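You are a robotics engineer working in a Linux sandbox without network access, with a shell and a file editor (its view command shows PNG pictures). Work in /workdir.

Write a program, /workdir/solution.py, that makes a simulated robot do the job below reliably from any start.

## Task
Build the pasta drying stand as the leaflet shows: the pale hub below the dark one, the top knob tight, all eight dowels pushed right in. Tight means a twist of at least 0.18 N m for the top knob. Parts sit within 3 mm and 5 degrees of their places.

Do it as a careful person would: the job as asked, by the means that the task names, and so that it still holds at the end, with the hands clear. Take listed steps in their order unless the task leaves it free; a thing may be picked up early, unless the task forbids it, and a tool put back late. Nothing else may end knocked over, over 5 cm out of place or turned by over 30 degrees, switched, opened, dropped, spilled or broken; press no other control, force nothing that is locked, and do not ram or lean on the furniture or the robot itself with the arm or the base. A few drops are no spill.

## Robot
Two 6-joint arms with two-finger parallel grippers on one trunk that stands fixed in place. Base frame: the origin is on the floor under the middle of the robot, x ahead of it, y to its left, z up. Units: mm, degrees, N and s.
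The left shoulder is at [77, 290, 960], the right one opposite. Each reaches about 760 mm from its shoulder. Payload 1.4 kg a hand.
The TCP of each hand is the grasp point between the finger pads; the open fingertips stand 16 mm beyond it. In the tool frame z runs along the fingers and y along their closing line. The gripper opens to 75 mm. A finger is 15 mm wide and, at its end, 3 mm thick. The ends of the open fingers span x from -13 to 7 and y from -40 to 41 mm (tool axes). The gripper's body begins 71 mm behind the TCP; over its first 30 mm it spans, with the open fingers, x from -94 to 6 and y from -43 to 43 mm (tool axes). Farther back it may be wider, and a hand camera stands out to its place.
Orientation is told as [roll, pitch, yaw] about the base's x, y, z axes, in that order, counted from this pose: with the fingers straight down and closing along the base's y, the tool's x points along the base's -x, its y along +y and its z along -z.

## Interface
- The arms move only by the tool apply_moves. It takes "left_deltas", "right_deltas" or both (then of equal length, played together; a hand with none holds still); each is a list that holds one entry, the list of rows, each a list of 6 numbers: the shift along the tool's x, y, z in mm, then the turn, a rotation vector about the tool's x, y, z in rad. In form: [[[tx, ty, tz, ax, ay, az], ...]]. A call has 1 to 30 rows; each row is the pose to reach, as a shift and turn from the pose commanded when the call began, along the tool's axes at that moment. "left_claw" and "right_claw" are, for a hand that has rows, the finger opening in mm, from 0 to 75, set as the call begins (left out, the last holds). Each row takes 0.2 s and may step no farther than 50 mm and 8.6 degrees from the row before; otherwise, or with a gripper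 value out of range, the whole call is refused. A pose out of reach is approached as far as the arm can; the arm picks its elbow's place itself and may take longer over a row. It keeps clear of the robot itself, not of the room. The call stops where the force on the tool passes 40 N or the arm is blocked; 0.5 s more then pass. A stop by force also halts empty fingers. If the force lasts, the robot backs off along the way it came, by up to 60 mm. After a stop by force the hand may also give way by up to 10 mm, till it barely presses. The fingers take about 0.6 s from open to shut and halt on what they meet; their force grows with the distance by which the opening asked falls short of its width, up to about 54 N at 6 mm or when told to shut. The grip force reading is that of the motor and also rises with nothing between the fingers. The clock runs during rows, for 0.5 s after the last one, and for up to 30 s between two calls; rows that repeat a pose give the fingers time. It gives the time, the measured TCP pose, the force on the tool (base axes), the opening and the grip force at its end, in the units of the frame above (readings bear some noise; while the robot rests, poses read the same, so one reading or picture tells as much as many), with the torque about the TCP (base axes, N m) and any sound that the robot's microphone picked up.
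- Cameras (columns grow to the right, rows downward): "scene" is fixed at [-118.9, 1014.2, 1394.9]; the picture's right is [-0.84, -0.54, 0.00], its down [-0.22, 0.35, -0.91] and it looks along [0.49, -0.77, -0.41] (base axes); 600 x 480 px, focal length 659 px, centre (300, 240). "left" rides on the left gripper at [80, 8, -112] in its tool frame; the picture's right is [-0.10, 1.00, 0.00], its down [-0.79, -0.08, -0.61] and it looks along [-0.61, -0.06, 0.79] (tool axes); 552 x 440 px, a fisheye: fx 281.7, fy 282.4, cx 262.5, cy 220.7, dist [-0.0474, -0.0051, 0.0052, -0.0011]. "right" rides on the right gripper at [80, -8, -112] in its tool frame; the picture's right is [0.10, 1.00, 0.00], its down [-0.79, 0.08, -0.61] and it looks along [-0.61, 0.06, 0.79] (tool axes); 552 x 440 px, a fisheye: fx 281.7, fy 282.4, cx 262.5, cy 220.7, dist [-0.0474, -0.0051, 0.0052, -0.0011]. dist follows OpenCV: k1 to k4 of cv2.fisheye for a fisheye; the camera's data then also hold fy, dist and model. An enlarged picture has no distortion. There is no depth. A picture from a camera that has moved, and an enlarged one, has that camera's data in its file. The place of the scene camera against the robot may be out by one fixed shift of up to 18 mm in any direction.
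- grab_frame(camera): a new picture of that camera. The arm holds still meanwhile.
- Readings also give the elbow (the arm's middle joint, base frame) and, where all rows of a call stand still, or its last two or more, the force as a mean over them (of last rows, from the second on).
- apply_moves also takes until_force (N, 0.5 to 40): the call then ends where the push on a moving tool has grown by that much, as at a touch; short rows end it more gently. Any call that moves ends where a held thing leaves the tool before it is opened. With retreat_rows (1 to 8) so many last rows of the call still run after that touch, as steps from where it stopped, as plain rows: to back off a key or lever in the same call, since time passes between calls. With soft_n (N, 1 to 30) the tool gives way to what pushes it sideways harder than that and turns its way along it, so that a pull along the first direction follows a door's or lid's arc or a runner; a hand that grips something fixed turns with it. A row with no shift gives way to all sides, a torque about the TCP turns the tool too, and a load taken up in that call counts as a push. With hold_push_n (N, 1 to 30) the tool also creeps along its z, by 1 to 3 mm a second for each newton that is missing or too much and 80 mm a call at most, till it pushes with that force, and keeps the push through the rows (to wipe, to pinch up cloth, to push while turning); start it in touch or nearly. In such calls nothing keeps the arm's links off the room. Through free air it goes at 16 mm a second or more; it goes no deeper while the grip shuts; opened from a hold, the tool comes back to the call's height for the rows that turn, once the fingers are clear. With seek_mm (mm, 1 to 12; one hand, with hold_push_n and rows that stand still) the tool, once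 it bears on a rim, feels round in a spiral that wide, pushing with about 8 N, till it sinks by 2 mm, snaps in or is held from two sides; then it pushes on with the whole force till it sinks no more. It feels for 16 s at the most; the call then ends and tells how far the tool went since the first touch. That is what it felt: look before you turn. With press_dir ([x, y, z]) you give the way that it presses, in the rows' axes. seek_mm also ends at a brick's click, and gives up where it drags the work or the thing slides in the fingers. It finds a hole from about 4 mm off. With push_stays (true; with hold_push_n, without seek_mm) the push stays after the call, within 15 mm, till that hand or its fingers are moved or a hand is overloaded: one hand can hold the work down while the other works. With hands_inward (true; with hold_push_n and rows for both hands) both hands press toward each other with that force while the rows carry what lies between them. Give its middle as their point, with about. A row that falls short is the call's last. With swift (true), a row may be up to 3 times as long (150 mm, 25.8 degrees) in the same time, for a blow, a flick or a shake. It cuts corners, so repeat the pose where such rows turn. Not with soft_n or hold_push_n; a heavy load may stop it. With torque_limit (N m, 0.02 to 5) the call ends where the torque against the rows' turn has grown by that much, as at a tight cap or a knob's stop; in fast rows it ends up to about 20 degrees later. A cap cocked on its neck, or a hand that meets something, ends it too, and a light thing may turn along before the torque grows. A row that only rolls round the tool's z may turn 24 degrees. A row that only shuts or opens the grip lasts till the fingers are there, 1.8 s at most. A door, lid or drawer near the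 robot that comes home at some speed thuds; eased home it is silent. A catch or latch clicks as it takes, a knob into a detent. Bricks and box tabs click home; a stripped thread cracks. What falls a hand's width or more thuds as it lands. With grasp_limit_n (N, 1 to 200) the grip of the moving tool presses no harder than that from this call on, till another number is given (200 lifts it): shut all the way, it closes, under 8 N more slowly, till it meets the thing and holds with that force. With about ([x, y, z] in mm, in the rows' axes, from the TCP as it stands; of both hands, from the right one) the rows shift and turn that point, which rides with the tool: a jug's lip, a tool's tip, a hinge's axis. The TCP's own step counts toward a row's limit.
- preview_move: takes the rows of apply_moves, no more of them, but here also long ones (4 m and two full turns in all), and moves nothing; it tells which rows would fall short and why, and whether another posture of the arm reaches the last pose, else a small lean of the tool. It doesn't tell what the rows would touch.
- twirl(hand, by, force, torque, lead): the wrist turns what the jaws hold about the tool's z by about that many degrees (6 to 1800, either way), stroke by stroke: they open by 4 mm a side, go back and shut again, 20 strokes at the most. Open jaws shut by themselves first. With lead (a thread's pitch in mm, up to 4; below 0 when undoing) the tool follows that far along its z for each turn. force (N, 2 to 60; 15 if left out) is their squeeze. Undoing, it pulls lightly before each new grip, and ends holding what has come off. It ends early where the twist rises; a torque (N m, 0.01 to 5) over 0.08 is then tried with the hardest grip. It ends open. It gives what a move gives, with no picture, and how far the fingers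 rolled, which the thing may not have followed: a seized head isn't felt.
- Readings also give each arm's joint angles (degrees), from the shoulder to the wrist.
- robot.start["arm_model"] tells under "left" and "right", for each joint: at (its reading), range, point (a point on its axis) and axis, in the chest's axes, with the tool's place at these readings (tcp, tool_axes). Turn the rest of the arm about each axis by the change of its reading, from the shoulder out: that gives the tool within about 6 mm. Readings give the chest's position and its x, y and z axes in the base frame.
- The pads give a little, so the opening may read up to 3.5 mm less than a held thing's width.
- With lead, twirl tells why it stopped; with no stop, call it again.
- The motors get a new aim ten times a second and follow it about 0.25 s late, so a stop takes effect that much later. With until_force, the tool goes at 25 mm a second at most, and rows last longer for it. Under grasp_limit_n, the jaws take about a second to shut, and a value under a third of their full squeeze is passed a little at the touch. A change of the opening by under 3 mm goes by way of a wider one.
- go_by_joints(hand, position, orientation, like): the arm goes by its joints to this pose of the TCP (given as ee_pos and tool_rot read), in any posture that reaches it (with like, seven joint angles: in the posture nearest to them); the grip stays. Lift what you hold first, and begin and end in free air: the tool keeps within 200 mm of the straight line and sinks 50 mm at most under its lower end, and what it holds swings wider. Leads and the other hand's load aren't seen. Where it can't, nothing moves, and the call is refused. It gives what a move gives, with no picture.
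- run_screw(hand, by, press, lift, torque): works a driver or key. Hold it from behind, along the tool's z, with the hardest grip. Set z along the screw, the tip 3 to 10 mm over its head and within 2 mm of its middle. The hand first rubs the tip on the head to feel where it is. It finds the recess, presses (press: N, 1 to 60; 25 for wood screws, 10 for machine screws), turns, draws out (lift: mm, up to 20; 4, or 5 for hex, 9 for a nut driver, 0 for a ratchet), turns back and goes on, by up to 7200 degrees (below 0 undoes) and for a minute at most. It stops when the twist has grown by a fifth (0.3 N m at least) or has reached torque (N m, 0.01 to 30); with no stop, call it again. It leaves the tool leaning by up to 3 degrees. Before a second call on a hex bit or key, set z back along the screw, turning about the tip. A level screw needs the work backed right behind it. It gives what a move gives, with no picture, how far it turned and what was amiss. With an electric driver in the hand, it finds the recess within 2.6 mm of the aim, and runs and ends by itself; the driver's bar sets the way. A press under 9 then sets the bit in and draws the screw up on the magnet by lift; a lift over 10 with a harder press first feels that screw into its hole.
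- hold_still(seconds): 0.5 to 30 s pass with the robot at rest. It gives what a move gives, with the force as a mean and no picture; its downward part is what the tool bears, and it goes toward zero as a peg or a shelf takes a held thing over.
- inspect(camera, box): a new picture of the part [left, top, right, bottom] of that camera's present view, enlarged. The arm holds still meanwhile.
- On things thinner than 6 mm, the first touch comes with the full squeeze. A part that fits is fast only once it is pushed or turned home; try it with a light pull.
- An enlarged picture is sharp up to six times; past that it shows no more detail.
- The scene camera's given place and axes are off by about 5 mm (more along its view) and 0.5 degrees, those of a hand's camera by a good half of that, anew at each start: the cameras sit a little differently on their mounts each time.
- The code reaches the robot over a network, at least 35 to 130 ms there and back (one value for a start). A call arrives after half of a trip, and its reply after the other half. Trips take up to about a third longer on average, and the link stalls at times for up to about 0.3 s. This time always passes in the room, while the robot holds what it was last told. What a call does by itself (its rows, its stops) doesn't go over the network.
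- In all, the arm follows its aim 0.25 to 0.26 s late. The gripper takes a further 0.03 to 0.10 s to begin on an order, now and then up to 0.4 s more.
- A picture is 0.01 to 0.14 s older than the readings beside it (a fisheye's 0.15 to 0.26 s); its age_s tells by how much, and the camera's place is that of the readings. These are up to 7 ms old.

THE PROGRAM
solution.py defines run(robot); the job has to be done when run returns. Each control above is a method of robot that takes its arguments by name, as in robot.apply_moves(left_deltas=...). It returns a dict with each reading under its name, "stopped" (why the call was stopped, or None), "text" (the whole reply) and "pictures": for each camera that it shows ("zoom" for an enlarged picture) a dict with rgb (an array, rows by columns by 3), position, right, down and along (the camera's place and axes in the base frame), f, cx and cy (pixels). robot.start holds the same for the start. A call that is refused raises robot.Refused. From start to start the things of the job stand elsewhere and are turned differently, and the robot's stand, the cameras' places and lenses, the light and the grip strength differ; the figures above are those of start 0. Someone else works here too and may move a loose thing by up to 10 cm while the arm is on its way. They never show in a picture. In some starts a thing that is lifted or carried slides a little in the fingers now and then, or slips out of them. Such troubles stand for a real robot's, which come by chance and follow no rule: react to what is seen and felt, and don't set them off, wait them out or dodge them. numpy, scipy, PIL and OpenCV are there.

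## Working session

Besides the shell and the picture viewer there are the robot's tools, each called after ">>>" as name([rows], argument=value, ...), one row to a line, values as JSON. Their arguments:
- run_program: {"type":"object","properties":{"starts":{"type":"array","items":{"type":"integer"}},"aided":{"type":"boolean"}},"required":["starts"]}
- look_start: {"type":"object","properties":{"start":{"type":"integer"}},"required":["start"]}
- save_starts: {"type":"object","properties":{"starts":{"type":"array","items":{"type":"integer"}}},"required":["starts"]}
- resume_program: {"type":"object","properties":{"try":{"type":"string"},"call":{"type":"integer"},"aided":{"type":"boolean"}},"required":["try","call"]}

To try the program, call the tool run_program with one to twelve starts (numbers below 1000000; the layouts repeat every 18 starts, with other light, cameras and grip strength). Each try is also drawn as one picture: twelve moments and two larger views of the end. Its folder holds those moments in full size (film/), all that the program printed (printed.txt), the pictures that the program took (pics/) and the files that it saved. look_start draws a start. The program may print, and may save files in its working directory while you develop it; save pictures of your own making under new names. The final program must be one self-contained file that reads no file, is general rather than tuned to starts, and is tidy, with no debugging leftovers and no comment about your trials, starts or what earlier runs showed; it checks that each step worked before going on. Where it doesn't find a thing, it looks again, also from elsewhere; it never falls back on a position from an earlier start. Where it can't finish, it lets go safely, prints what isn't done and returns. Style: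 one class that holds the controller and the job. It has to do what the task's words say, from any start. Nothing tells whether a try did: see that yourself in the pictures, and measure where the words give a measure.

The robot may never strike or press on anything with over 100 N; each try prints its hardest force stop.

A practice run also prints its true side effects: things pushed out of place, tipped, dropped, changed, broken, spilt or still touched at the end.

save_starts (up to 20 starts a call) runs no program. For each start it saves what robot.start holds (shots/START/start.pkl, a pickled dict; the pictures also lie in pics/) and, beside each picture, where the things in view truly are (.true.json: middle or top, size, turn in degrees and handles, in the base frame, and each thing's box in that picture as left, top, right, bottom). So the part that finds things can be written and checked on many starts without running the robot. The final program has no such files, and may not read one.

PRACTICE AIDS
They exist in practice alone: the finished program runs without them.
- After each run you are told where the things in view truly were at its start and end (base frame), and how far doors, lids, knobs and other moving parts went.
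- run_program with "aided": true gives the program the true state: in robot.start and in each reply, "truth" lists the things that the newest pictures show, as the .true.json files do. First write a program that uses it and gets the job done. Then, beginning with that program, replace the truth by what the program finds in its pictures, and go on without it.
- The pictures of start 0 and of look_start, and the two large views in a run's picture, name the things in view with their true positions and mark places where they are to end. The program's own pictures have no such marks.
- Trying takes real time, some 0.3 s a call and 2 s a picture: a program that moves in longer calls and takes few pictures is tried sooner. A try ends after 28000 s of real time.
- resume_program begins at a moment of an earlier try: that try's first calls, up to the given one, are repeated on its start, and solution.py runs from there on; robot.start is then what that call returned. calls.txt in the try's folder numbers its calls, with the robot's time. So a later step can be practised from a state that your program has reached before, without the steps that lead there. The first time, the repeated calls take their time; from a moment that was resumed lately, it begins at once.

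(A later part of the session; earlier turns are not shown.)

```bash
cd /workdir; cat src/d_sense.py; cat src/e_move.py
```

```text
from c_vision import *


# ---------------------------------------------------------------- the parts and their places

# How each kind of part lies on the table: colour, pose, heights at which its footprint is solid, its symmetry about
# the vertical and the turns about its own axis that its footprint leaves open.
LYING = {
    "knob": ("red", EYE, (18, 28), 1, (0,)),
    "spacer": ("green", shift(z=20), (2, 38), 1, range(0, 90, 15)),
    "disc": ("white", shift(z=5), (2, 8), 1, range(0, 90, 15)),
    "dark": ("dark", shift(z=14), (2, 26), 1, range(0, 90, 15)),
    "block": ("wood", shift(z=15), (2, 28), 90, (0,)),
    "post": ("wood", shift(-125, 0, 13) @ rot("y", 90), (8, 19), 360, (0,)),
    "foot": ("wood", shift(z=15), (2, 14), 180, (0, 180)),
    "cross": ("wood", shift(z=15), (16, 28), 180, (0,)),
    "pale": ("wood", shift(z=14), (2, 26), 1, range(0, 90, 15)),
    "dowel": ("wood", shift(z=17) @ rot("y", 90), (17,), 180, (0,)),
}
# The same for parts that have fallen over.
FALLEN = {
    "spacer": ("green", shift(z=15.8) @ rot("y", 90), (12, 20), 180, range(0, 90, 15)),
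    "dark": ("dark", shift(z=28) @ rot("y", 90), (18, 38), 180, (0, 45)),
    "pale": ("wood", shift(z=28) @ rot("y", 90), (18, 38), 180, (0, 45)),
    "dowel": ("wood", shift(z=5) @ rot("y", 90), (5,), 180, (0,)),
}
ROD_IN_BLOCK = shift(z=63)
# Where a hand stands to look over the table: x, y and z, its heading and its tilt.
OUTLOOKS = [(290, 380, 1000, 8, 5), (300, 150, 1000, -15, 5), (420, 150, 1050, -10, 22), (420, 380, 1050, 5, 22),
            (400, 30, 1030, -35, 22), (500, 260, 1000, 0, 30), (330, 500, 1000, 30, 8), (230, 260, 1000, -10, 0),
            (480, 470, 980, 25, 30), (500, 80, 1000, -25, 35), (330, -10, 1000, -45, 10), (380, 280, 1020, 0, 12)]


class GiveUp(Exception):
    """The job cannot go on."""


class Blocked(Exception):
    """A step has met trouble, and may be tried again."""


class Senses:
    def __init__(self, robot):
        self.robot, self.belief, self.things, self.fixtures = robot, Belief(), [], [Body("trunk")]
        self.left, self.right = self.arms = Arm("left"), Arm("right")
        for arm in self.arms:
            self.belief.enlist(arm, arm.first_doubt())
            self.belief.enlist(arm.camera, spread(2.5, 0.4))
        self.blue, self.paper = np.zeros((2, len(MAP_X), len(MAP_Y)), np.uint8)
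        self.moved, self.last_seen, self.sightings, self.setbacks, self.tries = False, {}, [], 0, 0
        self.table, self.site, self.mating, self.feeder, self.tight = None, None, None, None, False
        self.read(robot.start)
        for arm in self.arms:
            arm.camera.local = inv(arm.reading) @ camera_pose(robot.start["pictures"][arm.name])

    # ------------------------------------------------------------ what is known

    def read(self, reply):
        self.reply = reply
        for arm in self.arms:
            turn = Rotation.from_euler("xyz", reply[arm.name + "_tool_rot"], degrees=True).as_matrix()
            reading = pose(turn, reply[arm.name + "_ee_pos"]) @ DOWN
            joints, told = inverse(arm.name, reading), np.delete(reply[arm.name + "_joint angles"], 2)
            self.belief.follow(arm, reading, joints if np.abs(joints - told).max() < 1 else told)
            arm.width = reply[arm.name + "_gripper_width"]
            for finger, side in zip(arm.fingers, (1, -1)):
                finger.local = shift(y=side * arm.width / 2)
        return reply

    def other(self, arm):
        return self.right if arm is self.left else self.left

    def named(self, name):
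        return [thing for thing in self.things if thing.name == name]

    def one(self, name):
        return next(iter(self.named(name)), None)

    def riders(self, body):
        """A body and the things that ride on it."""
        return [thing for thing in self.things if body in thing.chain()]

    def lacking(self, name):
        return len(self.named(name)) < (8 if name == "dowel" else 1)

    def forget(self, body):
        self.last_seen[body.name] = body.world[:3, 3]
        self.things = [thing for thing in self.things if body not in thing.chain()]
        self.fixtures = [fixture for fixture in self.fixtures if body not in fixture.chain()]

    def blockers(self):
        return self.things + self.left.parts + self.right.parts

    @staticmethod
    def extent(*bodies):
        return np.vstack([carry(body.world, corners) for body in bodies for corners in body.shape.corners])

    def loosen_on_table(self, thing, mm, degrees):
        middle = shift(*self.extent(thing).mean(0))
        self.belief.loosen(thing, spread((mm, mm, 0.6 if thing.name == "dowel" else 0.1), (0.1, 0.1, degrees)),
                           inv(thing.world) @ middle)

    # ------------------------------------------------------------ seeing

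    def steady(self):
        """Lets the arms come to rest, since a picture is older than the readings."""
        if self.moved:
            self.moved = False
            self.read(self.robot.hold_still(seconds=0.5))

    def wide_view(self, arm):
        self.steady()
        picture = self.robot.grab_frame(camera=arm.name)["pictures"][arm.name]
        arm.lens = View(picture, arm.camera)
        gains = arm.lens.white_balance()
        if gains is not None and not arm.balanced:
            arm.gains, arm.balanced = gains / gains[1], True
        return View(picture, arm.camera, arm.gains * (1.0 if gains is None else gains[1]))

    def close_view(self, arm, points, margin=12):
        """An enlarged picture round some points, or None if they are out of sight."""
        self.steady()
        seen = carry(inv(arm.camera.world), points)
        pixels = arm.lens.project(seen)
        pixels = pixels[arm.lens.contains(pixels) & (seen[:, 2] > 10)]
        if not len(pixels):
            return None
        half = np.clip(np.ptp(pixels, axis=0).max() / 2 + margin, 40, 170)
        middle = np.clip((pixels.min(0) + pixels.max(0)) / 2, half, arm.lens.size - half)
        box = np.r_[middle - half, middle + half].astype(int).tolist()
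        picture = self.robot.inspect(camera=arm.name, box=box)["pictures"]["zoom"]
        return View(picture, arm.camera, arm.gains)

    def track(self, views, bodies):
        """Fits bodies to the views, leaving out what is not where it should be. Gives the bodies met and missed."""
        for view in views:
            self.belief.unsettle(view.camera.parent, 0.03)
        blockers, saved, self.sightings = self.blockers(), self.belief.save(), []
        shown = [(v, b) for v in views for b in bodies if (v.edges(b, blockers, 100)[4] == 0).sum() > 8]
        pairs = shown
        while pairs:
            self.belief.align(pairs, blockers)
            self.sightings = self.belief.fit(pairs, blockers, (5, 3.5, 2.2, 1.4, 1))
            marks = {(s.view, s.body): min(s.share(), s.weakest() + 0.1) for s in self.sightings}
            worst = min(marks.values(), default=0)
            pairs = [pair for pair, mark in marks.items() if mark > min(worst + 0.2, 0.42)]
            if worst > 0.42:
                break
            self.belief.load(saved)
        met = {body for _, body in pairs}
        self.note("track", views, met, {body for _, body in shown} - met)
        return met, {body for _, body in shown} - met

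    def sideways_doubt(self, body, arm):
        middle = carry(inv(arm.camera.world), self.extent(body).mean(0))
        return self.belief.doubt(body, arm.camera, inv(body.world) @ arm.camera.world @ shift(*middle))[:2].max()

    def observe(self, arms, points, main, others=()):
        """Looks closely at the bodies round some points, after a wide view if the main ones are in doubt."""
        for arm in arms:
            if max(self.sideways_doubt(body, arm) for body in main) > 2:
                self.track([self.wide_view(arm)], self.things)
        views = [view for arm in arms if (view := self.close_view(arm, points))]
        return self.track(views, list(dict.fromkeys([*main, *others])))[0]

    # ------------------------------------------------------------ finding things

    def look_around(self, arm, names=()):
        """Takes a wide view, brings the things in it up to date and searches it for the named ones."""
        view = self.wide_view(arm)
        missed = self.track([view], self.things)[1]
        for thing in [thing for thing in self.things if thing in missed and thing.parent is None]:
            if thing.name == "block" or len(self.riders(thing)) == 1:
                self.question(arm, view, thing)
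        self.discover(arm, view, names)
        return view

    def question(self, arm, view, thing):
        """Searches anew for a thing that was missed; it stays as it was unless it is found or plainly gone."""
        known, count, bare = (self.things, self.fixtures), len(self.named(thing.name)), view.bare(thing, self.blockers())
        self.forget(thing)
        self.discover(arm, view, [thing.name])
        self.note("question", thing.name, thing.world[:2, 3], "bare", bare, "found", len(self.named(thing.name)) >= count)
        if not bare and len(self.named(thing.name)) < count:
            self.things, self.fixtures = known

    def discover(self, arm, view, names):
        """Searches a view for parts that are not known yet."""
        for ways in (LYING, FALLEN) if self.setbacks else (LYING,):
            for name in [name for name in ways if name in names]:
                colour, rest, heights, symmetry, _ = ways[name]
                tried = np.zeros(self.blue.shape, np.float32)
                while self.lacking(name):
                    taken = sum((footprint(thing.shape, thing.world) for thing in self.things
                                 if self.extent(thing)[:, 2].min() < TABLE + 20), tried)
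                    skip = cv2.dilate(taken, np.ones((5, 5))) > 0
                    found = False
                    for place in view.spot(SHAPES[name], colour, rest, heights, range(0, symmetry, 5), skip):
                        tried += footprint(SHAPES[name], place)
                        found |= self.lacking(name) and self.identify(arm, view, name, place, ways)
                    if not found:
                        break

    def identify(self, arm, view, name, place, ways):
        """Tries which part, turned which way, best explains the picture at a place, and adds it if one does."""
        with_rod = name == "block" and self.lacking("rod")
        corners = self.extent(Body(name, place), *[Body("rod", place @ ROD_IN_BLOCK)] * with_rod)
        covered = np.any([part.shape.hides(carry(back := inv(part.world), corners), carry(back, arm.camera.world[:3, 3]), 3)
                          for part in arm.parts], 0)
        if not view.contains(view.pixels(corners), 5).all() or covered.mean() > 0.1:
            return False
        if view.on_table(Body(name, place), arm.parts) < 0.2:
            return False
        if name in ("pale", "block", "dark"):
            top = view.sample(view.pixels(carry(place, np.c_[polygon(19, 12), np.full(12, 14)]))[:, None])
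            if (np.median(top[..., 1]) < 72) != (name == "dark"):
                return False
        if with_rod:
            grip = view.pixels(carry(place @ ROD_IN_BLOCK, np.transpose(grid(range(-15, 16, 5), range(-15, 16, 5), 50))))
            if likeness(view.sample(grip[:, None]), INDEX["blue"]).max() < 0.3:
                return False
        view, saved, results = self.close_view(arm, corners), self.belief.save(), []
        for rival in ("foot", "cross") if name in ("foot", "cross") else (name,):
            for turn in ways[rival][4]:
                body = self.belief.enlist(Body(rival, place @ rot("z", turn)), np.zeros(6))
                self.loosen_on_table(body, 30, 10)
                group = [body] + [self.belief.enlist(Body("rod", ROD_IN_BLOCK, body), spread(0.5, 1.5))
                                  for _ in range(with_rod)]
                blockers = self.blockers() + group
                seen = self.belief.fit([(view, b) for b in group], blockers, (9, 7, 5, 3, 2, 1.3))
                if len(seen) == len(group):
                    alone = view.on_table(body, blockers) > (0.6 if name == "dowel" else 0.35)
                    good = alone and seen[0].weakest() > 0.5 and min(s.share() for s in seen) > 0.65
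                    results.append((seen[0].share() + 0.5 * seen[0].share(2), good, group, self.belief.save(), seen))
                self.belief.load(saved)
        if not results:
            return False
        mark, good, group, fitted, self.sightings = max(results, key=lambda result: result[0])
        self.note("identify", name, place[:2, 3].round(), group[0].name, good, np.sort([r[0] for r in results])[::-1][:3], view)
        if not good or not self.lacking(group[0].name):
            return False
        self.belief.load(fitted)
        self.things, self.last_seen[group[0].name] = self.things + group, place[:3, 3]
        if name == "dowel" and ways is LYING:
            self.fixtures = self.fixtures + [Body("rails", parent=group[0])]
        return True

    def chart(self, view):
        """Notes where a view shows the table, and where paper."""
        rgb, inside = view.from_above(TABLE)
        self.blue |= cv2.morphologyEx((inside & (likeness(rgb, INDEX["table"]) > 0.5)).astype(np.uint8),
                                      cv2.MORPH_OPEN, np.ones((7, 7)))
        self.paper |= inside & (likeness(rgb, INDEX["white"]) > 0.3)

    def finish_chart(self):
        """Works out the table's outline, and sets up what stands on it as paper, the leaflet, as an obstacle."""
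        _, labels, stats, _ = cv2.connectedComponentsWithStats(self.blue)
        outline = cv2.convexHull(cv2.findNonZero((labels == stats[1:, 4].argmax() + 1).astype(np.uint8)))
        cells = outline[:, 0, ::-1] * CELL + [MAP_X[0], MAP_Y[0]]
        self.table = Shape("table").solid(cells, -1000, 1000)
        paper = self.paper & ~self.blue & cv2.fillConvexPoly(np.zeros_like(self.blue), outline, 1)
        paper = cv2.morphologyEx(cv2.dilate(paper, np.ones((5, 5))), cv2.MORPH_OPEN, np.ones((29, 29)))
        for contour in cv2.findContours(paper, cv2.RETR_EXTERNAL, cv2.CHAIN_APPROX_SIMPLE)[0]:
            self.fixtures.append(leaflet := Body("leaflet"))
            leaflet.shape = Shape("white").solid(contour[:, 0, ::-1] * CELL + [MAP_X[0], MAP_Y[0]], TABLE, TABLE + 320)

    def note(self, *words):
        pass
from d_sense import *

FRICTION = np.array([0.27, 1.05, 0.35, 0.4, 0.5, 0.38])
SCATTER = np.array([0.1, 0.22, 0.22, 0.12, 0.12, 0.1])
SAG = np.array([0, 0.15, 0.1, 0, 0, 0])
STIFFNESS = np.array([80.0, 80.0, 80.0, 10.0, 10.0, 10.0])
WEIGHTS = {"foot": 2.0, "cross": 2.0, "post": 0.9, "pale": 0.4, "dark": 0.4}
LEVERS = np.array([8.0, 8.0, 7.0, 4.5, 3.5, 2.0])
LINK_BALLS = {1: [[0, 0, z, 50] for z in (200, 264)],
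              2: [[x, 0, 60, 46] for x in (50, 115, 180, 245)],
              3: [[40, 0, 30, 46], [74, 0, 45, 42]]}
UP = np.array([0.0, 0.0, 1.0])


class Motion(Senses):

    # ------------------------------------------------------------ room

    def load(self, arm):
        """Balls, in the tool's axes, that fill what rides in a hand."""
        return [np.c_[carry(inv(arm.world) @ thing.world, thing.shape.balls[:, :3]), thing.shape.balls[:, 3]]
                for thing in self.riders(arm)]

    def balls(self, arm, q, width, load=()):
        """Centres and radii of balls that fill an arm at each of the joint angles q."""
        hand = np.vstack([SHAPES["finger+"].balls + [0, width / 2, 0, 0], SHAPES["finger-"].balls - [0, width / 2, 0, 0],
                          SHAPES["palm"].balls + [0, 0, 0, 3], *load])
        frames = links(arm.name, q)
        groups = [(arm.true_pose(q), hand)] + [(frames[i], np.array(balls)) for i, balls in LINK_BALLS.items()]
        return (np.concatenate([carry(frame, balls[:, :3]) for frame, balls in groups], -2),
                np.concatenate([balls[:, 3] for _, balls in groups]))

    def clearance(self, arm, q, width, load=(), ignore=(), floor=TABLE, other_at=None):
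        """How far (up to 40 mm) an arm keeps from the table, the things and the other arm at each of q."""
        centres, radii = self.balls(arm, q, width, load)
        gaps = np.minimum(centres[..., 2] - np.where(radii < 8, floor, TABLE) - radii, 40.0)
        radii = np.broadcast_to(radii, gaps.shape)
        low, high = centres - radii[..., None] - 40, centres + radii[..., None] + 40
        for thing in self.things + self.fixtures:
            if thing not in ignore and arm not in thing.chain():
                corners = self.extent(thing)
                near = ((high > corners.min(0)) & (low < corners.max(0))).all(-1)
                if near.any():
                    distance = thing.shape.distance(carry(inv(thing.world), centres[near]))
                    gaps[near] = np.minimum(gaps[near], distance - radii[near])
        other = self.other(arm)
        if other not in ignore:
            points, sizes = self.balls(other, other.joints if other_at is None else other_at, other.width)
            near = ((high > points.min(0) - 65) & (low < points.max(0) + 65)).all(-1)
            distance = (cdist(centres[near], points) - sizes).min(-1, initial=99.0)
            gaps[near] = np.minimum(gaps[near], distance - radii[near] - 14)
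        return gaps.min(-1)

    def route(self, arm, goal, margin):
        """Joint angles from the present ones to the goal between which the arm and its load pass freely."""
        start, load, random = arm.joints, self.load(arm), np.random.default_rng(0)
        ends = self.clearance(arm, np.array([start, goal]), arm.width, load)

        def free(a, b):
            q = np.linspace(a, b, int(np.abs(b - a) @ LEVERS / 12) + 2)
            gone = np.linalg.norm((q[:, None] - [start, goal]) * LEVERS, axis=-1)
            return (self.clearance(arm, q, arm.width, load) >= np.minimum((ends - 1.5 + 0.15 * gone).min(1), margin)).all()

        if free(start, goal):
            return np.array([start, goal])
        around = np.array([start, goal, (start + goal) / 2, arm.rest])[random.integers(4, size=500)]
        raised = shift(*random.normal([0, 0, 60], 60, (500, 3)).T) @ forward(arm.name, around)
        up, back = grid((0, 40, 90), (0, 40, 90))
        backed = shift(z=up[1:]) @ forward(arm.name, np.array([[start], [goal]])) @ shift(z=-back[1:])
        vias = np.vstack([inverse(arm.name, np.vstack([*backed, raised[:250]])), arm.rest,
                          around[250:] + random.normal(0, 1, (250, 6)) * 130 / LEVERS])
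        vias = vias[leeway(vias) > 2]
        nodes = np.vstack([start, goal, vias[self.clearance(arm, vias, arm.width, load) > margin + 3]])
        cost, passed = cdist(nodes * LEVERS, nodes * LEVERS) + 120, set()
        for _ in range(600):
            total, before = dijkstra(cost, indices=1, return_predecessors=True)
            if np.isinf(total[0]):
                break
            path = [0]
            while path[-1] != 1:
                path.append(before[path[-1]])
            for a, b in set(itertools.pairwise(path)) - passed:
                if not free(nodes[a], nodes[b]):
                    cost[a, b] = cost[b, a] = np.inf
                    break
                passed.add((a, b))
            else:
                return nodes[path]
        return None

    # ------------------------------------------------------------ moving

    def aims(self, arm, q, force=np.zeros(3), at=np.zeros(3)):
        """What to command so that the soft joints stand at q, bear their load and push with a force at a tool point."""
        frames = links(arm.name, q)
        axes, origins = joint_axes(arm.name, frames), np.stack([f[..., :3, 3] for f in frames[:6]], -2)
        pushes = [(at, force)]
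        if arm.held:
            pushes.append((carry(arm.held.local, arm.held.shape.balls[:, :3].mean(0)), WEIGHTS.get(arm.held.name, 0.15) * UP))
        torque = sum(dot(np.cross(carry(frames[-1], point)[..., None, :] - origins, push[..., None, :]), axes)
                     for point, push in pushes)
        return q - SAG + np.degrees(torque / 1000 / STIFFNESS)

    def play(self, arm, aims, claw=None, partner=None, **options):
        """Sends the motors through joint angles, a row for each; `partner` holds those of the other arm."""
        arms, aims = ([arm], [aims]) if partner is None else ([arm, self.other(arm)], [aims, partner])
        aims = np.stack([np.vstack([a.command, rows]) for a, rows in zip(arms, aims)], 1)
        aims = np.clip(aims, JOINT_LOW + 0.3, JOINT_HIGH - 0.3)
        poses = np.stack([forward(a.name, aims[:, i]) for i, a in enumerate(arms)], 1)
        mm, degrees = apart(poses[:-1], poses[1:])
        splits = np.maximum(mm / 47, degrees / 8.2).max(1).astype(int) + 1
        aims = np.vstack([np.linspace(a, b, n + 1)[1:] for a, b, n in zip(aims, aims[1:], splits)])
        if claw is not None:
            options[arm.name + "_claw"], arm.gripping = float(claw), claw == 0
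        for rows in np.array_split(aims, (len(aims) + 29) // 30):
            deltas = {a.name + "_deltas": [twist(inv(forward(a.name, a.command)) @ forward(a.name, rows[:, i])).tolist()]
                      for i, a in enumerate(arms)}
            reply = self.read(self.robot.apply_moves(**deltas, **options))
            self.moved = True
            for i, a in enumerate(arms):
                a.command = a.joints if reply["stopped"] else rows[-1, i]
            self.note("play", arm, len(rows), options)
            if reply["stopped"] or "out of reach" in reply["text"]:
                self.left.in_step = self.right.in_step = False
                raise Blocked(reply["stopped"] or "out of reach")

    def fall_in_step(self, arm):
        """Makes the commanded pose known again."""
        if not arm.in_step:
            q = np.clip(self.aims(arm, arm.joints), JOINT_LOW + 1.5, JOINT_HIGH - 1.5)
            aim = forward(arm.name, q)
            turn = Rotation.from_matrix((aim @ DOWN)[:3, :3]).as_euler("xyz", degrees=True)
            self.read(self.robot.go_by_joints(hand=arm.name, position=aim[:3, 3].tolist(), orientation=turn.tolist()))
            arm.command, arm.in_step = q, True

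    @staticmethod
    def paced(arm, q, pace):
        """Joint angles along a fine path, with steps up to `pace` mm and a gentle start and end."""
        poses = forward(arm.name, q)
        mm, degrees = apart(poses[:-1], poses[1:])
        gone = np.r_[0, np.cumsum(np.max([mm, 5.5 * degrees, 4 * np.abs(np.diff(q, axis=0)).max(1)], 0) + 1e-6)]
        for count in itertools.count(1):
            steps = np.minimum(np.minimum(np.arange(1, count + 1), np.arange(count, 0, -1)) * 12.0, pace)
            if steps.sum() >= gone[-1]:
                at = np.cumsum(steps) / steps.sum() * gone[-1]
                return np.transpose([np.interp(at, gone, joint) for joint in q.T])

    def reach(self, arm, tools):
        q = arm.joints_for(tools)
        if (leeway(q) < 0.3).any():
            raise Blocked("out of reach")
        return q

    def travel(self, arm, goal, claw=None):
        """Takes an arm through free air to joint angles."""
        self.fall_in_step(arm)
        for margin, pace in ((22, 42), (11, 24)):
            if np.isfinite(goal).all() and (route := self.route(arm, goal, margin)) is not None:
                path = [self.paced(arm, np.linspace(a, b, 40), pace) for a, b in itertools.pairwise(route)]
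                return self.play(arm, self.aims(arm, np.vstack(path)), claw)
        raise Blocked("no free way")

    def park(self, arm):
        """Takes an empty arm out of the way."""
        places = np.array([arm.outlook(270, y, 990, 0, 10) for y in (380, 450, 520)])
        goal = places[self.clearance(arm, places, arm.width).round().argmax()]
        if np.abs(goal - arm.joints).max() > 3:
            self.travel(arm, goal)

    def follow(self, arm, tools, pace=20, force=np.zeros(3), **options):
        """Takes the tool along a fine path, the motors leading by what friction takes; the fingers go first."""
        q = self.paced(arm, self.reach(arm, tools), pace)
        lead = np.clip(np.diff(np.vstack([arm.joints, q]), axis=0) / 0.15, -1, 1) * FRICTION * 0.9
        aims = self.aims(arm, q, force)
        wait = [arm.command] * (2 if "claw" in options else 0)
        self.play(arm, np.vstack([*wait, aims + lead, aims[-1] + lead[-1] / 2]), **options)

    def slide(self, arm, tool, pace=20, **options):
        self.follow(arm, between(arm.world, tool, np.linspace(0, 1, 21)), pace, **options)

    def withdraw(self, arm, distance=40.0):
        """Takes an open hand off what it held, by the way that leaves it most room."""
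        up, tilt, back = grid((0, 0.5, 1), (0, -10, 10), (1, 0.6, 0))
        goals = shift(z=up * distance) @ arm.world @ rot("y", tilt) @ shift(z=-back * distance)
        q = arm.joints_for(between(arm.world, goals[:, None], np.linspace(0.2, 1, 5)))
        reached = np.flatnonzero((leeway(q) > 0.5).all(1))
        if len(reached):
            gaps = np.minimum(self.clearance(arm, q[reached], arm.width), [4, 6, 8, 12, 16])
            merit = gaps.sum(1) + 3 * gaps.min(1) - (up + np.abs(tilt) / 10 - back)[reached]
            self.slide(arm, goals[reached[merit.argmax()]], 25)

    def settle(self, arm, tool, at=EYE, within=1.0, rounds=3):
        """Brings a frame on the tool to where it is at a pose close by, with the joints that are worth moving."""
        for _ in range(rounds):
            off = twist(inv(arm.world @ at) @ tool @ at) / spread(1, 0.6)
            if np.linalg.norm(off) < within:
                return
            slopes = adjoint(inv(at)) @ joint_slopes(arm.name, arm.joints) / spread(1, 0.6)[:, None]
            chosen = np.transpose(grid(*[(0, 1)] * 6))[:, None] * slopes
            steps = np.linalg.pinv(chosen) @ off
            step = steps[(np.square(steps @ slopes.T - off).sum(1) + np.square(chosen * SCATTER).sum((1, 2))).argmin()]
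            way, goal = np.sign(step.round(3)), arm.joints + step
            if not way.any():
                return
            lead = (way > 0).astype(int), np.arange(6)
            self.play(arm, self.aims(arm, goal) + way * FRICTION * arm.drag[lead] * np.array([[1], [1], [0]]))
            arm.drag[lead] = np.clip(arm.drag[lead] + 0.6 * way * (goal - arm.joints) / FRICTION, 0.2, 1.8)

    def press(self, arm, tools, forces, at, shake=1.4, partner=None):
        """Leads the tool through poses while it pushes with forces at a tool point, shaking its joints free."""
        aims = self.aims(arm, self.reach(arm, tools), forces, at)
        beat = np.r_[0.6, (-1.0) ** np.arange(1, len(aims) - 1), 0][:, None]
        self.play(arm, aims + shake * beat * FRICTION * [1, 1, -1, -1, 1, 1], partner=partner)

    def relax(self, arm):
        """Takes all push off an arm where it stands."""
        self.play(arm, np.linspace(arm.command, self.aims(arm, arm.joints), 3)[1:])

    def grip(self, arm, width, force=200):
        self.play(arm, [arm.command], width, grasp_limit_n=force)
```

```bash
cd /workdir; cat src/f_plan.py; cat dev/harness.py dev/lab.py dev/lg.sh
```

```text
from e_move import *


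def grips(middle, tilts, best_tilt, depths=(6,), headings=range(0, 360, 15), places=(0,), best_place=0, rolls=(0,), rise=0):
    """Tool poses in a part's axes round the middle of the pinch, and how little each is liked."""
    tilt, depth, heading, place, roll = grid(tilts, depths, headings, places, rolls)
    tools = middle @ shift(z=rise * np.abs(roll)) @ rot("x", roll) @ rot("z", heading) @ shift(place) @ pointing(0, tilt)
    return tools @ shift(z=-depth), (np.abs(np.abs(place) - best_place) / 30 + np.abs(tilt - best_tilt) / 20
                                     + (depth - depths[0]) / 5 + np.abs(roll) * (0.02 + rise / 3))


def turns(step):
    return rot("z", np.arange(0.0, 360, step))


TILTS, LENGTHWISE = (15, 20, 25, 30, 35, 40, 45, 60, 75, 90), (0, 180)
BAR_GRIPS = grips(shift(z=1), range(-15, 46, 15), 0, (5,), LENGTHWISE,
                  [side * place for side in (1, -1) for place in (36, 48, 62, 80, 100, 118)], 36, range(-30, 31, 10), 0.33)
GRIPS = {
    "foot": BAR_GRIPS,
    "cross": BAR_GRIPS,
    "post": grips(shift(z=80) @ rot("y", -90) @ shift(z=1), range(-30, 1, 5), -15, (5,), LENGTHWISE, range(-25, 66, 10), 15),
    "rod": grips(shift(z=50), range(0, 91, 15), 15, (4,)),
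    "pale": grips(shift(z=1), TILTS, 35, headings=range(0, 360, 45)),
    "dark": grips(shift(z=1), TILTS, 30, headings=range(0, 360, 45)),
    "spacer": grips(EYE, TILTS, 30, (4,)),
    "disc": grips(shift(z=2.5), TILTS, 30, (13,)),
    "knob": grips(shift(z=23), TILTS, 40),
    "dowel": grips(rot("y", -90), (16, 24, 32, 40), 32, (7, 10, 14), LENGTHWISE, (-12, 0), 12, range(-40, 41, 5)),
}
WIDTHS = {"foot": 44, "cross": 44, "post": 26, "rod": 16, "pale": 56, "dark": 56, "spacer": 31.5, "disc": 47, "knob": 34,
          "dowel": 10}
FINGERTIPS = np.transpose(grid((-3, 6.4), (-1, 1), 16))
HOVER = 45.0

# Where each part goes: the part that takes it, its possible poses there, where it enters and how far it slides in.
SEATS = {
    "cross": ("foot", rot("z", 90) @ turns(180), shift(z=15), 30.0),
    "post": ("foot", shift(z=15) @ turns(90), shift(z=15), 28.5),
    "rod": ("foot", shift(105, 0, 60.3) @ turns(15), shift(105, 0, 15), 24.7),
    "pale": ("post", shift(z=174) @ turns(90), shift(z=265), 105.0),
    "spacer": ("post", shift(z=208) @ turns(90), shift(z=265), 77.0),
    "dark": ("post", shift(z=242) @ turns(90), shift(z=265), 37.0),
    "disc": ("post", shift(z=261) @ turns(90), shift(z=265), 9.0),
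    "knob": ("post", shift(z=266) @ turns(15), shift(z=279.5), 13.5),
}
# The hand's body meets the post's top before the pale hub is down, so the hub slides the rest by itself.
LET_GO_HEIGHT = {"pale": 35.0}
HOLES = {hub: rot("z", phase) @ turns(90) @ shift(28) @ rot("y", 90) for hub, phase in (("pale", 45), ("dark", 0))}
HOLE_DEPTH = 17.8


class Planner(Motion):

    # ------------------------------------------------------------ choosing grips and poses

    @staticmethod
    def opening(thing):
        return min(WIDTHS[thing.name] + 22, 75)

    def rate(self, arm, tools, width, ignore, least=1.0):
        """A cost for each row of tool poses; infinite if one of them is out of reach or touches something."""
        q = arm.joints_for(tools)
        room, cost = leeway(q).min(-1), np.full(tools.shape[:-3], np.inf)
        ok = (room > 2.5) & (carry(tools, FINGERTIPS * [1, width / 2 + 2, 1])[..., 2].min((-1, -2)) > TABLE - 0.5)
        if ok.any():
            gap = self.clearance(arm, q[ok], width, ignore=ignore, floor=TABLE - 8).min(-1)
            cost[ok] = np.where(gap > least, 6 / room[ok] + 4 / np.maximum(gap, 0.5), np.inf)
        return cost

    def picks(self, arm, thing):
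        """The best grips by which an arm can lift a thing, with their costs."""
        if arm.held is thing:
            return inv(thing.local)[None], np.zeros(1)
        tools, cost = GRIPS[thing.name]
        lifted = shift(z=np.array([0, 20, HOVER])) @ (thing.world @ tools)[:, None]
        cost = cost + self.rate(arm, lifted, self.opening(thing), (thing, self.other(arm)))
        best = np.argsort(cost)[:min(np.isfinite(cost).sum(), 70)]
        return tools[best], cost[best]

    def transfer(self, thing, seats, ways, liking=0.0):
        """The cost, arm, grip and seat that are best for taking a thing to one of some seats by way of poses off it."""
        best = np.inf, None, None, None
        for arm in [arm for arm in self.arms if arm.held is thing] or self.arms:
            tools, cost = self.picks(arm, thing)
            if len(tools) and len(seats) and cost[0] < best[0]:
                placing = seats[:, None] @ ways @ tools[:, None, None]
                cost = cost[:, None] + liking + self.rate(arm, placing, self.opening(thing) - 8, (thing, self.other(arm)))
                i, j = np.unravel_index(cost.argmin(), cost.shape)
                if cost[i, j] < best[0]:
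                    best = cost[i, j], arm, tools[i], j
        return best

    def fitting(self, name):
        """The best transfer of a part into its seat."""
        host, seats, _, depth = SEATS[name]
        ways = shift(z=np.array([LET_GO_HEIGHT.get(name, 0), depth, depth + 35]))
        if name == "knob":
            ways = ways @ rot("z", np.array([-70, 0, 0]))
        return self.transfer(self.one(name), self.one(host).world @ seats, ways)

    def setting_down(self, thing, places, liking=0.0):
        """The best transfer of a thing to one of some places on the table."""
        return self.transfer(thing, places, inv(places[0]) @ shift(z=np.array([0, HOVER])) @ places[0], liking)

    def room(self, shape, places, bodies):
        """How far a shape keeps from each of some bodies at each of some places."""
        centres, radii = carry(places, shape.balls[:, :3]), shape.balls[:, 3]
        return np.array([(body.shape.distance(carry(inv(body.world), centres)) - radii).min(-1) for body in bodies])

    def loose_things(self, *but):
        return [thing for thing in self.things if thing.parent is None and thing.name not in ("block", "dowel", *but)]

    def standing_things(self):
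        """What must not be moved."""
        return self.fixtures + [thing for thing in self.things if thing.chain()[-1].name in ("block", "dowel")]

    def choose_site(self):
        """A pose for the foot bar at which both arms can work on the stand and turn it round."""
        foot, loose = self.one("foot"), self.loose_things("foot")
        x, y, yaw = grid(np.arange(280, 521, 15), np.arange(-210, 211, 15), np.arange(0, 180, 15))
        sites = np.vstack([foot.world[None], shift(x, y, TABLE + 15) @ rot("z", yaw)])
        middle = sites[:, :3, 3]
        turner = min(self.arms, key=lambda arm: apart(arm.root, self.one("knob").world)[0])
        near, far = (np.linalg.norm((middle - arm.root[:3, 3])[:, :2], axis=1) for arm in (turner, self.other(turner)))
        free = np.min([body.shape.distance(carry(inv(body.world), middle)) for body in self.standing_things()], 0)
        inside = -self.table.distance(middle)
        ok = (near < 515) & (far < 580) & (free > 140) & (inside > 95)
        cost = (np.abs(near - 395) / 60) ** 2 + (np.abs(far - 450) / 90) ** 2 + np.maximum(175 - free, 0) / 15
        cost += np.maximum(135 - inside, 0) / 20 + 0.6 * (np.arange(len(sites)) > 0)
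        sites, cost = sites[ok], cost[ok]
        across = self.room(SHAPES["cross"], sites @ rot("z", 90), loose)
        across[loose.index(self.one("cross"))] = 99
        gaps = np.minimum(self.room(SHAPES["foot"], sites, loose), across)
        cost += np.where(gaps < 16, 3.5, np.maximum(45 - gaps, 0) / 25).sum(0)
        best = np.inf, None
        for i in np.argsort(cost)[:12]:
            in_way = [thing for thing, gap in zip(loose, gaps[:, i]) if gap < 16]
            for site in sites[i] @ turns(180):
                if cost[i] < best[0] - 0.5:
                    best = min(best, (cost[i] + self.rehearse(site, in_way), site), key=lambda choice: choice[0])
        self.note("site", best[0], best[1] if best[1] is None else twist(best[1])[[0, 1, 5]] / spread(1, 1)[[0, 1, 5]])
        if best[1] is None:
            raise GiveUp("there is no room for the stand")
        return best[1]

    def rehearse(self, site, gone):
        """How much more than usual the first steps would cost with the foot bar at a site and some things gone."""
        saved, things, foot = self.belief.save(), self.things, self.one("foot")
        self.things = [thing for thing in things if thing not in gone or thing.name in ("cross", "post")]
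        costs = [0 if apart(foot.world, site)[1] < 1 > apart(foot.world, site)[0] else self.setting_down(foot, site[None])[0]]
        foot.local = site
        for name in ("cross", "post", "rod"):
            thing = self.one(name)
            costs.append(0 if thing in gone else self.fitting(name)[0])
            thing.parent, thing.local = foot, SEATS[name][1][0]
        self.belief.load(saved)
        self.things = things
        return np.clip(np.array(costs) - 2, 0, [4, 3, 4, 20]).sum()

    def spare_places(self, thing):
        """Free places on the table, off the stand's site and within easy reach, and how little each is liked."""
        lying = (FALLEN if thing.parent is None and abs(thing.world[2, 2]) < 0.5 and thing.name in FALLEN else LYING)
        rest = lying[thing.name][1]
        x, y, yaw = grid(np.arange(270, 561, 24), np.arange(-480, 481, 24), np.arange(0, 360, 30))
        places = shift(x, y, TABLE) @ rot("z", yaw) @ rest
        reach = np.min([np.hypot(x - arm.root[0, 3], y - arm.root[1, 3]) for arm in self.arms], 0)
        mm, degrees = apart(thing.world, places)
        cost = np.abs(reach - 380) / 80 + mm / 250 + (np.abs(yaw - 180) / -60 + 3 if thing.name == "post" else degrees / 120)
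        best = np.argsort(cost)[:3000]
        places, cost = places[best], cost[best]
        others = [body for body in self.things + self.fixtures if body is not thing]
        if self.site is not None:
            others += [Body("foot", self.site), Body("cross", self.site @ rot("z", 90))]
        gap = np.minimum(self.room(thing.shape, places, others).min(0),
                         10 - self.table.distance(carry(places, thing.shape.balls[:, :3])).max(-1))
        cost = np.where(gap > 22, cost + np.maximum(60 - gap, 0) / 15, np.inf)
        best = np.argsort(cost)[:min(np.isfinite(cost).sum(), 240)][::3]
        return places[best], cost[best]

    def lookouts(self, arm, points, shun, other_at):
        """Joint angles, best first, from which an arm sees points well, if possible not along the direction `shun`."""
        target = points.mean(0)
        yaw, tilt, roll, side, back = grid(range(-135, 136, 15), range(0, 91, 15), (-30, 0, 30), (0, 30), (110, 150, 210))
        q = inverse(arm.name, shift(*target) @ pointing(yaw, tilt, roll) @ shift(-side - 15, 0, -back))
        q = q[leeway(q) > 6]
        q = q[self.clearance(arm, q, 75) > 28]
        q = q[self.clearance(arm, q, 75, ignore=self.things, other_at=other_at) > 24]
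        eyes = carry(arm.true_pose(q), arm.camera.local[:3, 3])
        cost = np.linalg.norm(eyes - target, axis=1) / 100 + np.abs(q - arm.joints) @ LEVERS / 1500
        cost += np.abs(angle(eyes - target, UP) - 55) / 30 + 3 * np.abs(unit(eyes - target) @ unit(shun))
        for body in self.blockers():
            if arm not in body.chain() and len(eyes):
                back = inv(body.world)
                for point in carry(back, points):
                    cost += 4 / len(points) * body.shape.hides(carry(back, eyes), point)
        return q[np.argsort(cost)]

    def round_knob(self, arm, headings, tilt):
        """Tool poses that pinch the knob on the stand, at headings counted from the way from the arm's shoulder."""
        x, y, z = self.one("knob").world[:3, 3]
        ahead = np.degrees(np.arctan2(y - arm.root[1, 3], x - arm.root[0, 3]))
        return shift(x, y, z + 23) @ pointing(ahead + np.asarray(headings, float), tilt) @ shift(z=-6)

    def knob_stroke(self, arm):
        """The tilt, and the first and the last heading, of the widest clockwise stroke that an arm has on the knob."""
        headings, strokes = np.arange(0, 51, 5), []
        for tilt in (38, 44, 32):
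            tools = self.round_knob(arm, np.array([headings, -headings]), tilt)[..., None, :, :]
            free = np.isfinite(self.rate(arm, tools, 50, self.riders(self.one("post"))))
            free &= leeway(arm.joints_for(tools))[..., 0] > 4
            first, last = 5 * (free.cumprod(1).sum(1) - 1)
            strokes.append((tilt, first, -last))
        tilt, first, last = max(strokes, key=lambda stroke: stroke[1] - stroke[2])
        if first - last < 20:
            raise Blocked("no room to turn the knob")
        return tilt, first, last

    def dowel_seat(self, arm, hub, tool, turn=0.0):
        """The cost, mouth and seat of the hub's empty hole that suits a grip best, were the stand turned by an angle."""
        taken = [dowel.local[:3, 3] for dowel in self.named("dowel") if dowel.parent is hub]
        mouths = np.array([mouth for mouth in HOLES[hub.name] if all(angle(mouth[:3, 3], at) > 45 for at in taken)])
        hole, roll = grid(range(len(mouths)), np.arange(0, 360, 10))
        seats, flip = mouths[hole] @ shift(z=80 - HOLE_DEPTH) @ rot("z", roll), rot("x", 180 * (tool[2, 2] > 0))
        tools = hub.world @ rot("z", turn) @ seats[:, None] @ shift(z=np.array([0, 20, 48])) @ flip @ tool
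        holder = self.other(arm)
        cost = self.rate(arm, tools, 20, [holder, *self.named("dowel")] if turn else [holder, arm.held], 4)
        cost += np.abs(np.degrees(np.arcsin(tools[:, 0, 2, 1]))) / 60 + 9 * (tools[:, 0, 2, 2] > 0)
        ok = np.isfinite(cost)
        if ok.any():
            gap = self.clearance(arm, arm.joints_for(tools[ok, 0]), 20, ignore=self.things, other_at=self.knob_hold(holder))
            cost[ok] += np.where(gap > 14, (40 - gap) / 30, np.inf)
        best = cost.argmin()
        return cost[best], mouths[hole[best]], seats[best] @ flip

    def knob_hold(self, arm):
        """The joint angles at which an arm holds the stand steady by its knob."""
        return arm.joints_for(self.round_knob(arm, 8 * SIDE[arm.name], 36))
import sys,os,re,pickle,time,traceback
os.environ['OMP_NUM_THREADS']=os.environ['OPENBLAS_NUM_THREADS']='1'
sys.path[:0]=['/workdir/src','/workdir/dev']
from util import *
RECORD=True
def replies(path):
    f=open(path,'rb'); L=[]
    while True:
        try: L.append(pickle.load(f))
        except EOFError: return L
class Counting:
    """counts calls, like calls.txt"""
    def __init__(s,robot,n=0): s.__dict__.update(r=robot,n=n,start=robot.start,Refused=robot.Refused,last=None)
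    def __getattr__(s,k):
        f=getattr(s.r,k)
        def g(*a,**kw):
            s.n+=1; s.last=f(*a,**kw)
            if RECORD: pickle.dump((s.n,k,kw,s.last),open('replies.pkl','ab'))
            return s.last
        return g
def start_no(): return int(re.search(r'start(\d+)',os.getcwd()).group(1))
class Logged:
    def note(s,kind,*w):
        if kind=='play':
            arm,n,o=w; r=s.reply; o={k:v for k,v in o.items() if 'deltas' not in k}
            w=(arm.name[0],n,o or '','F',np.round(r[arm.name+'_wrist_force'],0),'w',arm.width,'at',arm.world[:3,3].round(1),(r['stopped'] or '').replace('; the commanded pose is now the measured one','')[8:])
            extra=[l for l in r['text'].replace(r['stopped'] or '@','').split('\n') if not re.match(r'\s*(t:|left_|right_|chest|truth|(left|right) joints allow)',l) and l.strip()]
            if extra: w+=('|',' '.join(extra)[:400])
        if kind=='identify': s.snap([w[-1]],'id'); w=w[:-1]
        with open('log.txt','a') as f: print(s.robot.n,'%.1f'%s.reply['t'],kind,*w,file=f)
    def __getstate__(s): return {k:v for k,v in vars(s).items() if k!='robot'}
    def checkpoint(s,name,**more):
        s.sightings=[]
        pickle.dump((s,s.robot.n,more),open(f'ck_{name}.pkl','wb')); s.note('CHECKPOINT',name)
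    def snap(s,views,tag=''):
        if views:
            ims=[draw(v,s.sightings) for v in views]
            cv2.imwrite('z%03d%s.jpg'%(s.robot.n,tag),np.hstack([cv2.resize(i,(i.shape[1]*560//i.shape[0],560)) for i in ims]))
def resume(robot,path):
    J,n,more=pickle.load(open('/workdir/runs/'+path,'rb')); J.robot=Counting(robot,n)
    for a in J.arms: vars(a).setdefault('drag',np.ones((2,6)))
    vars(J).setdefault('moved',False)
    return J,more
class Stop(Exception): pass
class Replay:
    """feeds recorded replies back, whatever is asked; raises Stop after call `last`"""
    Refused=type('Refused',(Exception,),{})
    def __init__(s,run,last=10**9,skip=0):
        global RECORD; RECORD=False
        s.L=[x for x in replies(f'/workdir/runs/{run}/replies.pkl') if skip<x[0]<=last]; s.start=None
        d='/tmp/start'+run.split('start')[1]; os.makedirs(d,exist_ok=True); os.chdir(d); os.system('rm -f *')
        if os.path.exists(f'/workdir/runs/{run}/start.pkl'): s.start=pickle.load(open(f'/workdir/runs/{run}/start.pkl','rb'))
    def __getattr__(s,k):
        def g(**kw):
            if not s.L: raise Stop
            n,kk,_,r=s.L.pop(0); assert kk==k,(n,kk,k); return r
        return g
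class Hybrid:
    """replays recorded calls skip+1..last of a run, then goes on with the robot"""
    def __init__(s,robot,run,skip,last):
        s.__dict__.update(r=robot,start=robot.start,Refused=robot.Refused,L=[x for x in replies(f'/workdir/runs/{run}/replies.pkl') if skip<x[0]<=last])
    def __getattr__(s,k):
        def g(**kw):
            if not s.L: return getattr(s.r,k)(**kw)
            n,kk,old,r=s.L.pop(0); assert kk==k,(n,kk,k)
            for key in old:
                if 'deltas' in key: assert np.abs(np.array(old[key])[0,-1]-np.array(kw[key])[0,-1]).max()<0.05,(n,'differs')
            return r
        return g
from harness import *
from h_job import *
class Lab(Logged,Job):
    def note(s,kind,*w):
        if kind=='track':
            views,met,missed=w; s.snap(views); kind='wide' if views and views[0].dist is not None else 'look'
            w=(' '.join('%s:%s%.0f'%(g.view.camera.parent.name[0],g.body.name[:3],100*g.share()) for g in s.sightings if g.body in met),*(['MISSED']+[b.name for b in missed] if missed else []))
        if kind=='HOME': w=()
        if kind=='DONE':
            w=[getattr(x,'name',x) for x in w]; s.done=getattr(s,'done',0)+1; s.checkpoint('%02d'%s.done)
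        if kind=='TROUBLE': s.checkpoint('trouble%d'%s.robot.n)
        Logged.note(s,kind,*w)
def fresh(robot):
    pickle.dump(robot.start,open('start.pkl','wb')); return Lab(Counting(robot))
#!/bin/bash
# lg.sh run [from-call [to-call]]
grep -v "play . 3  F" /workdir/runs/$1/log.txt | awk -v a=${2:-0} -v b=${3:-99999} '$1>=a && $1<=b' | sed "s/  */ /g; s/'press_dir': \[[^]]*\]//; s/'grasp_limit_n': 200, //; s/\[ /[/g; s/ \]/]/g" | cut -c1-${W:-230}
```

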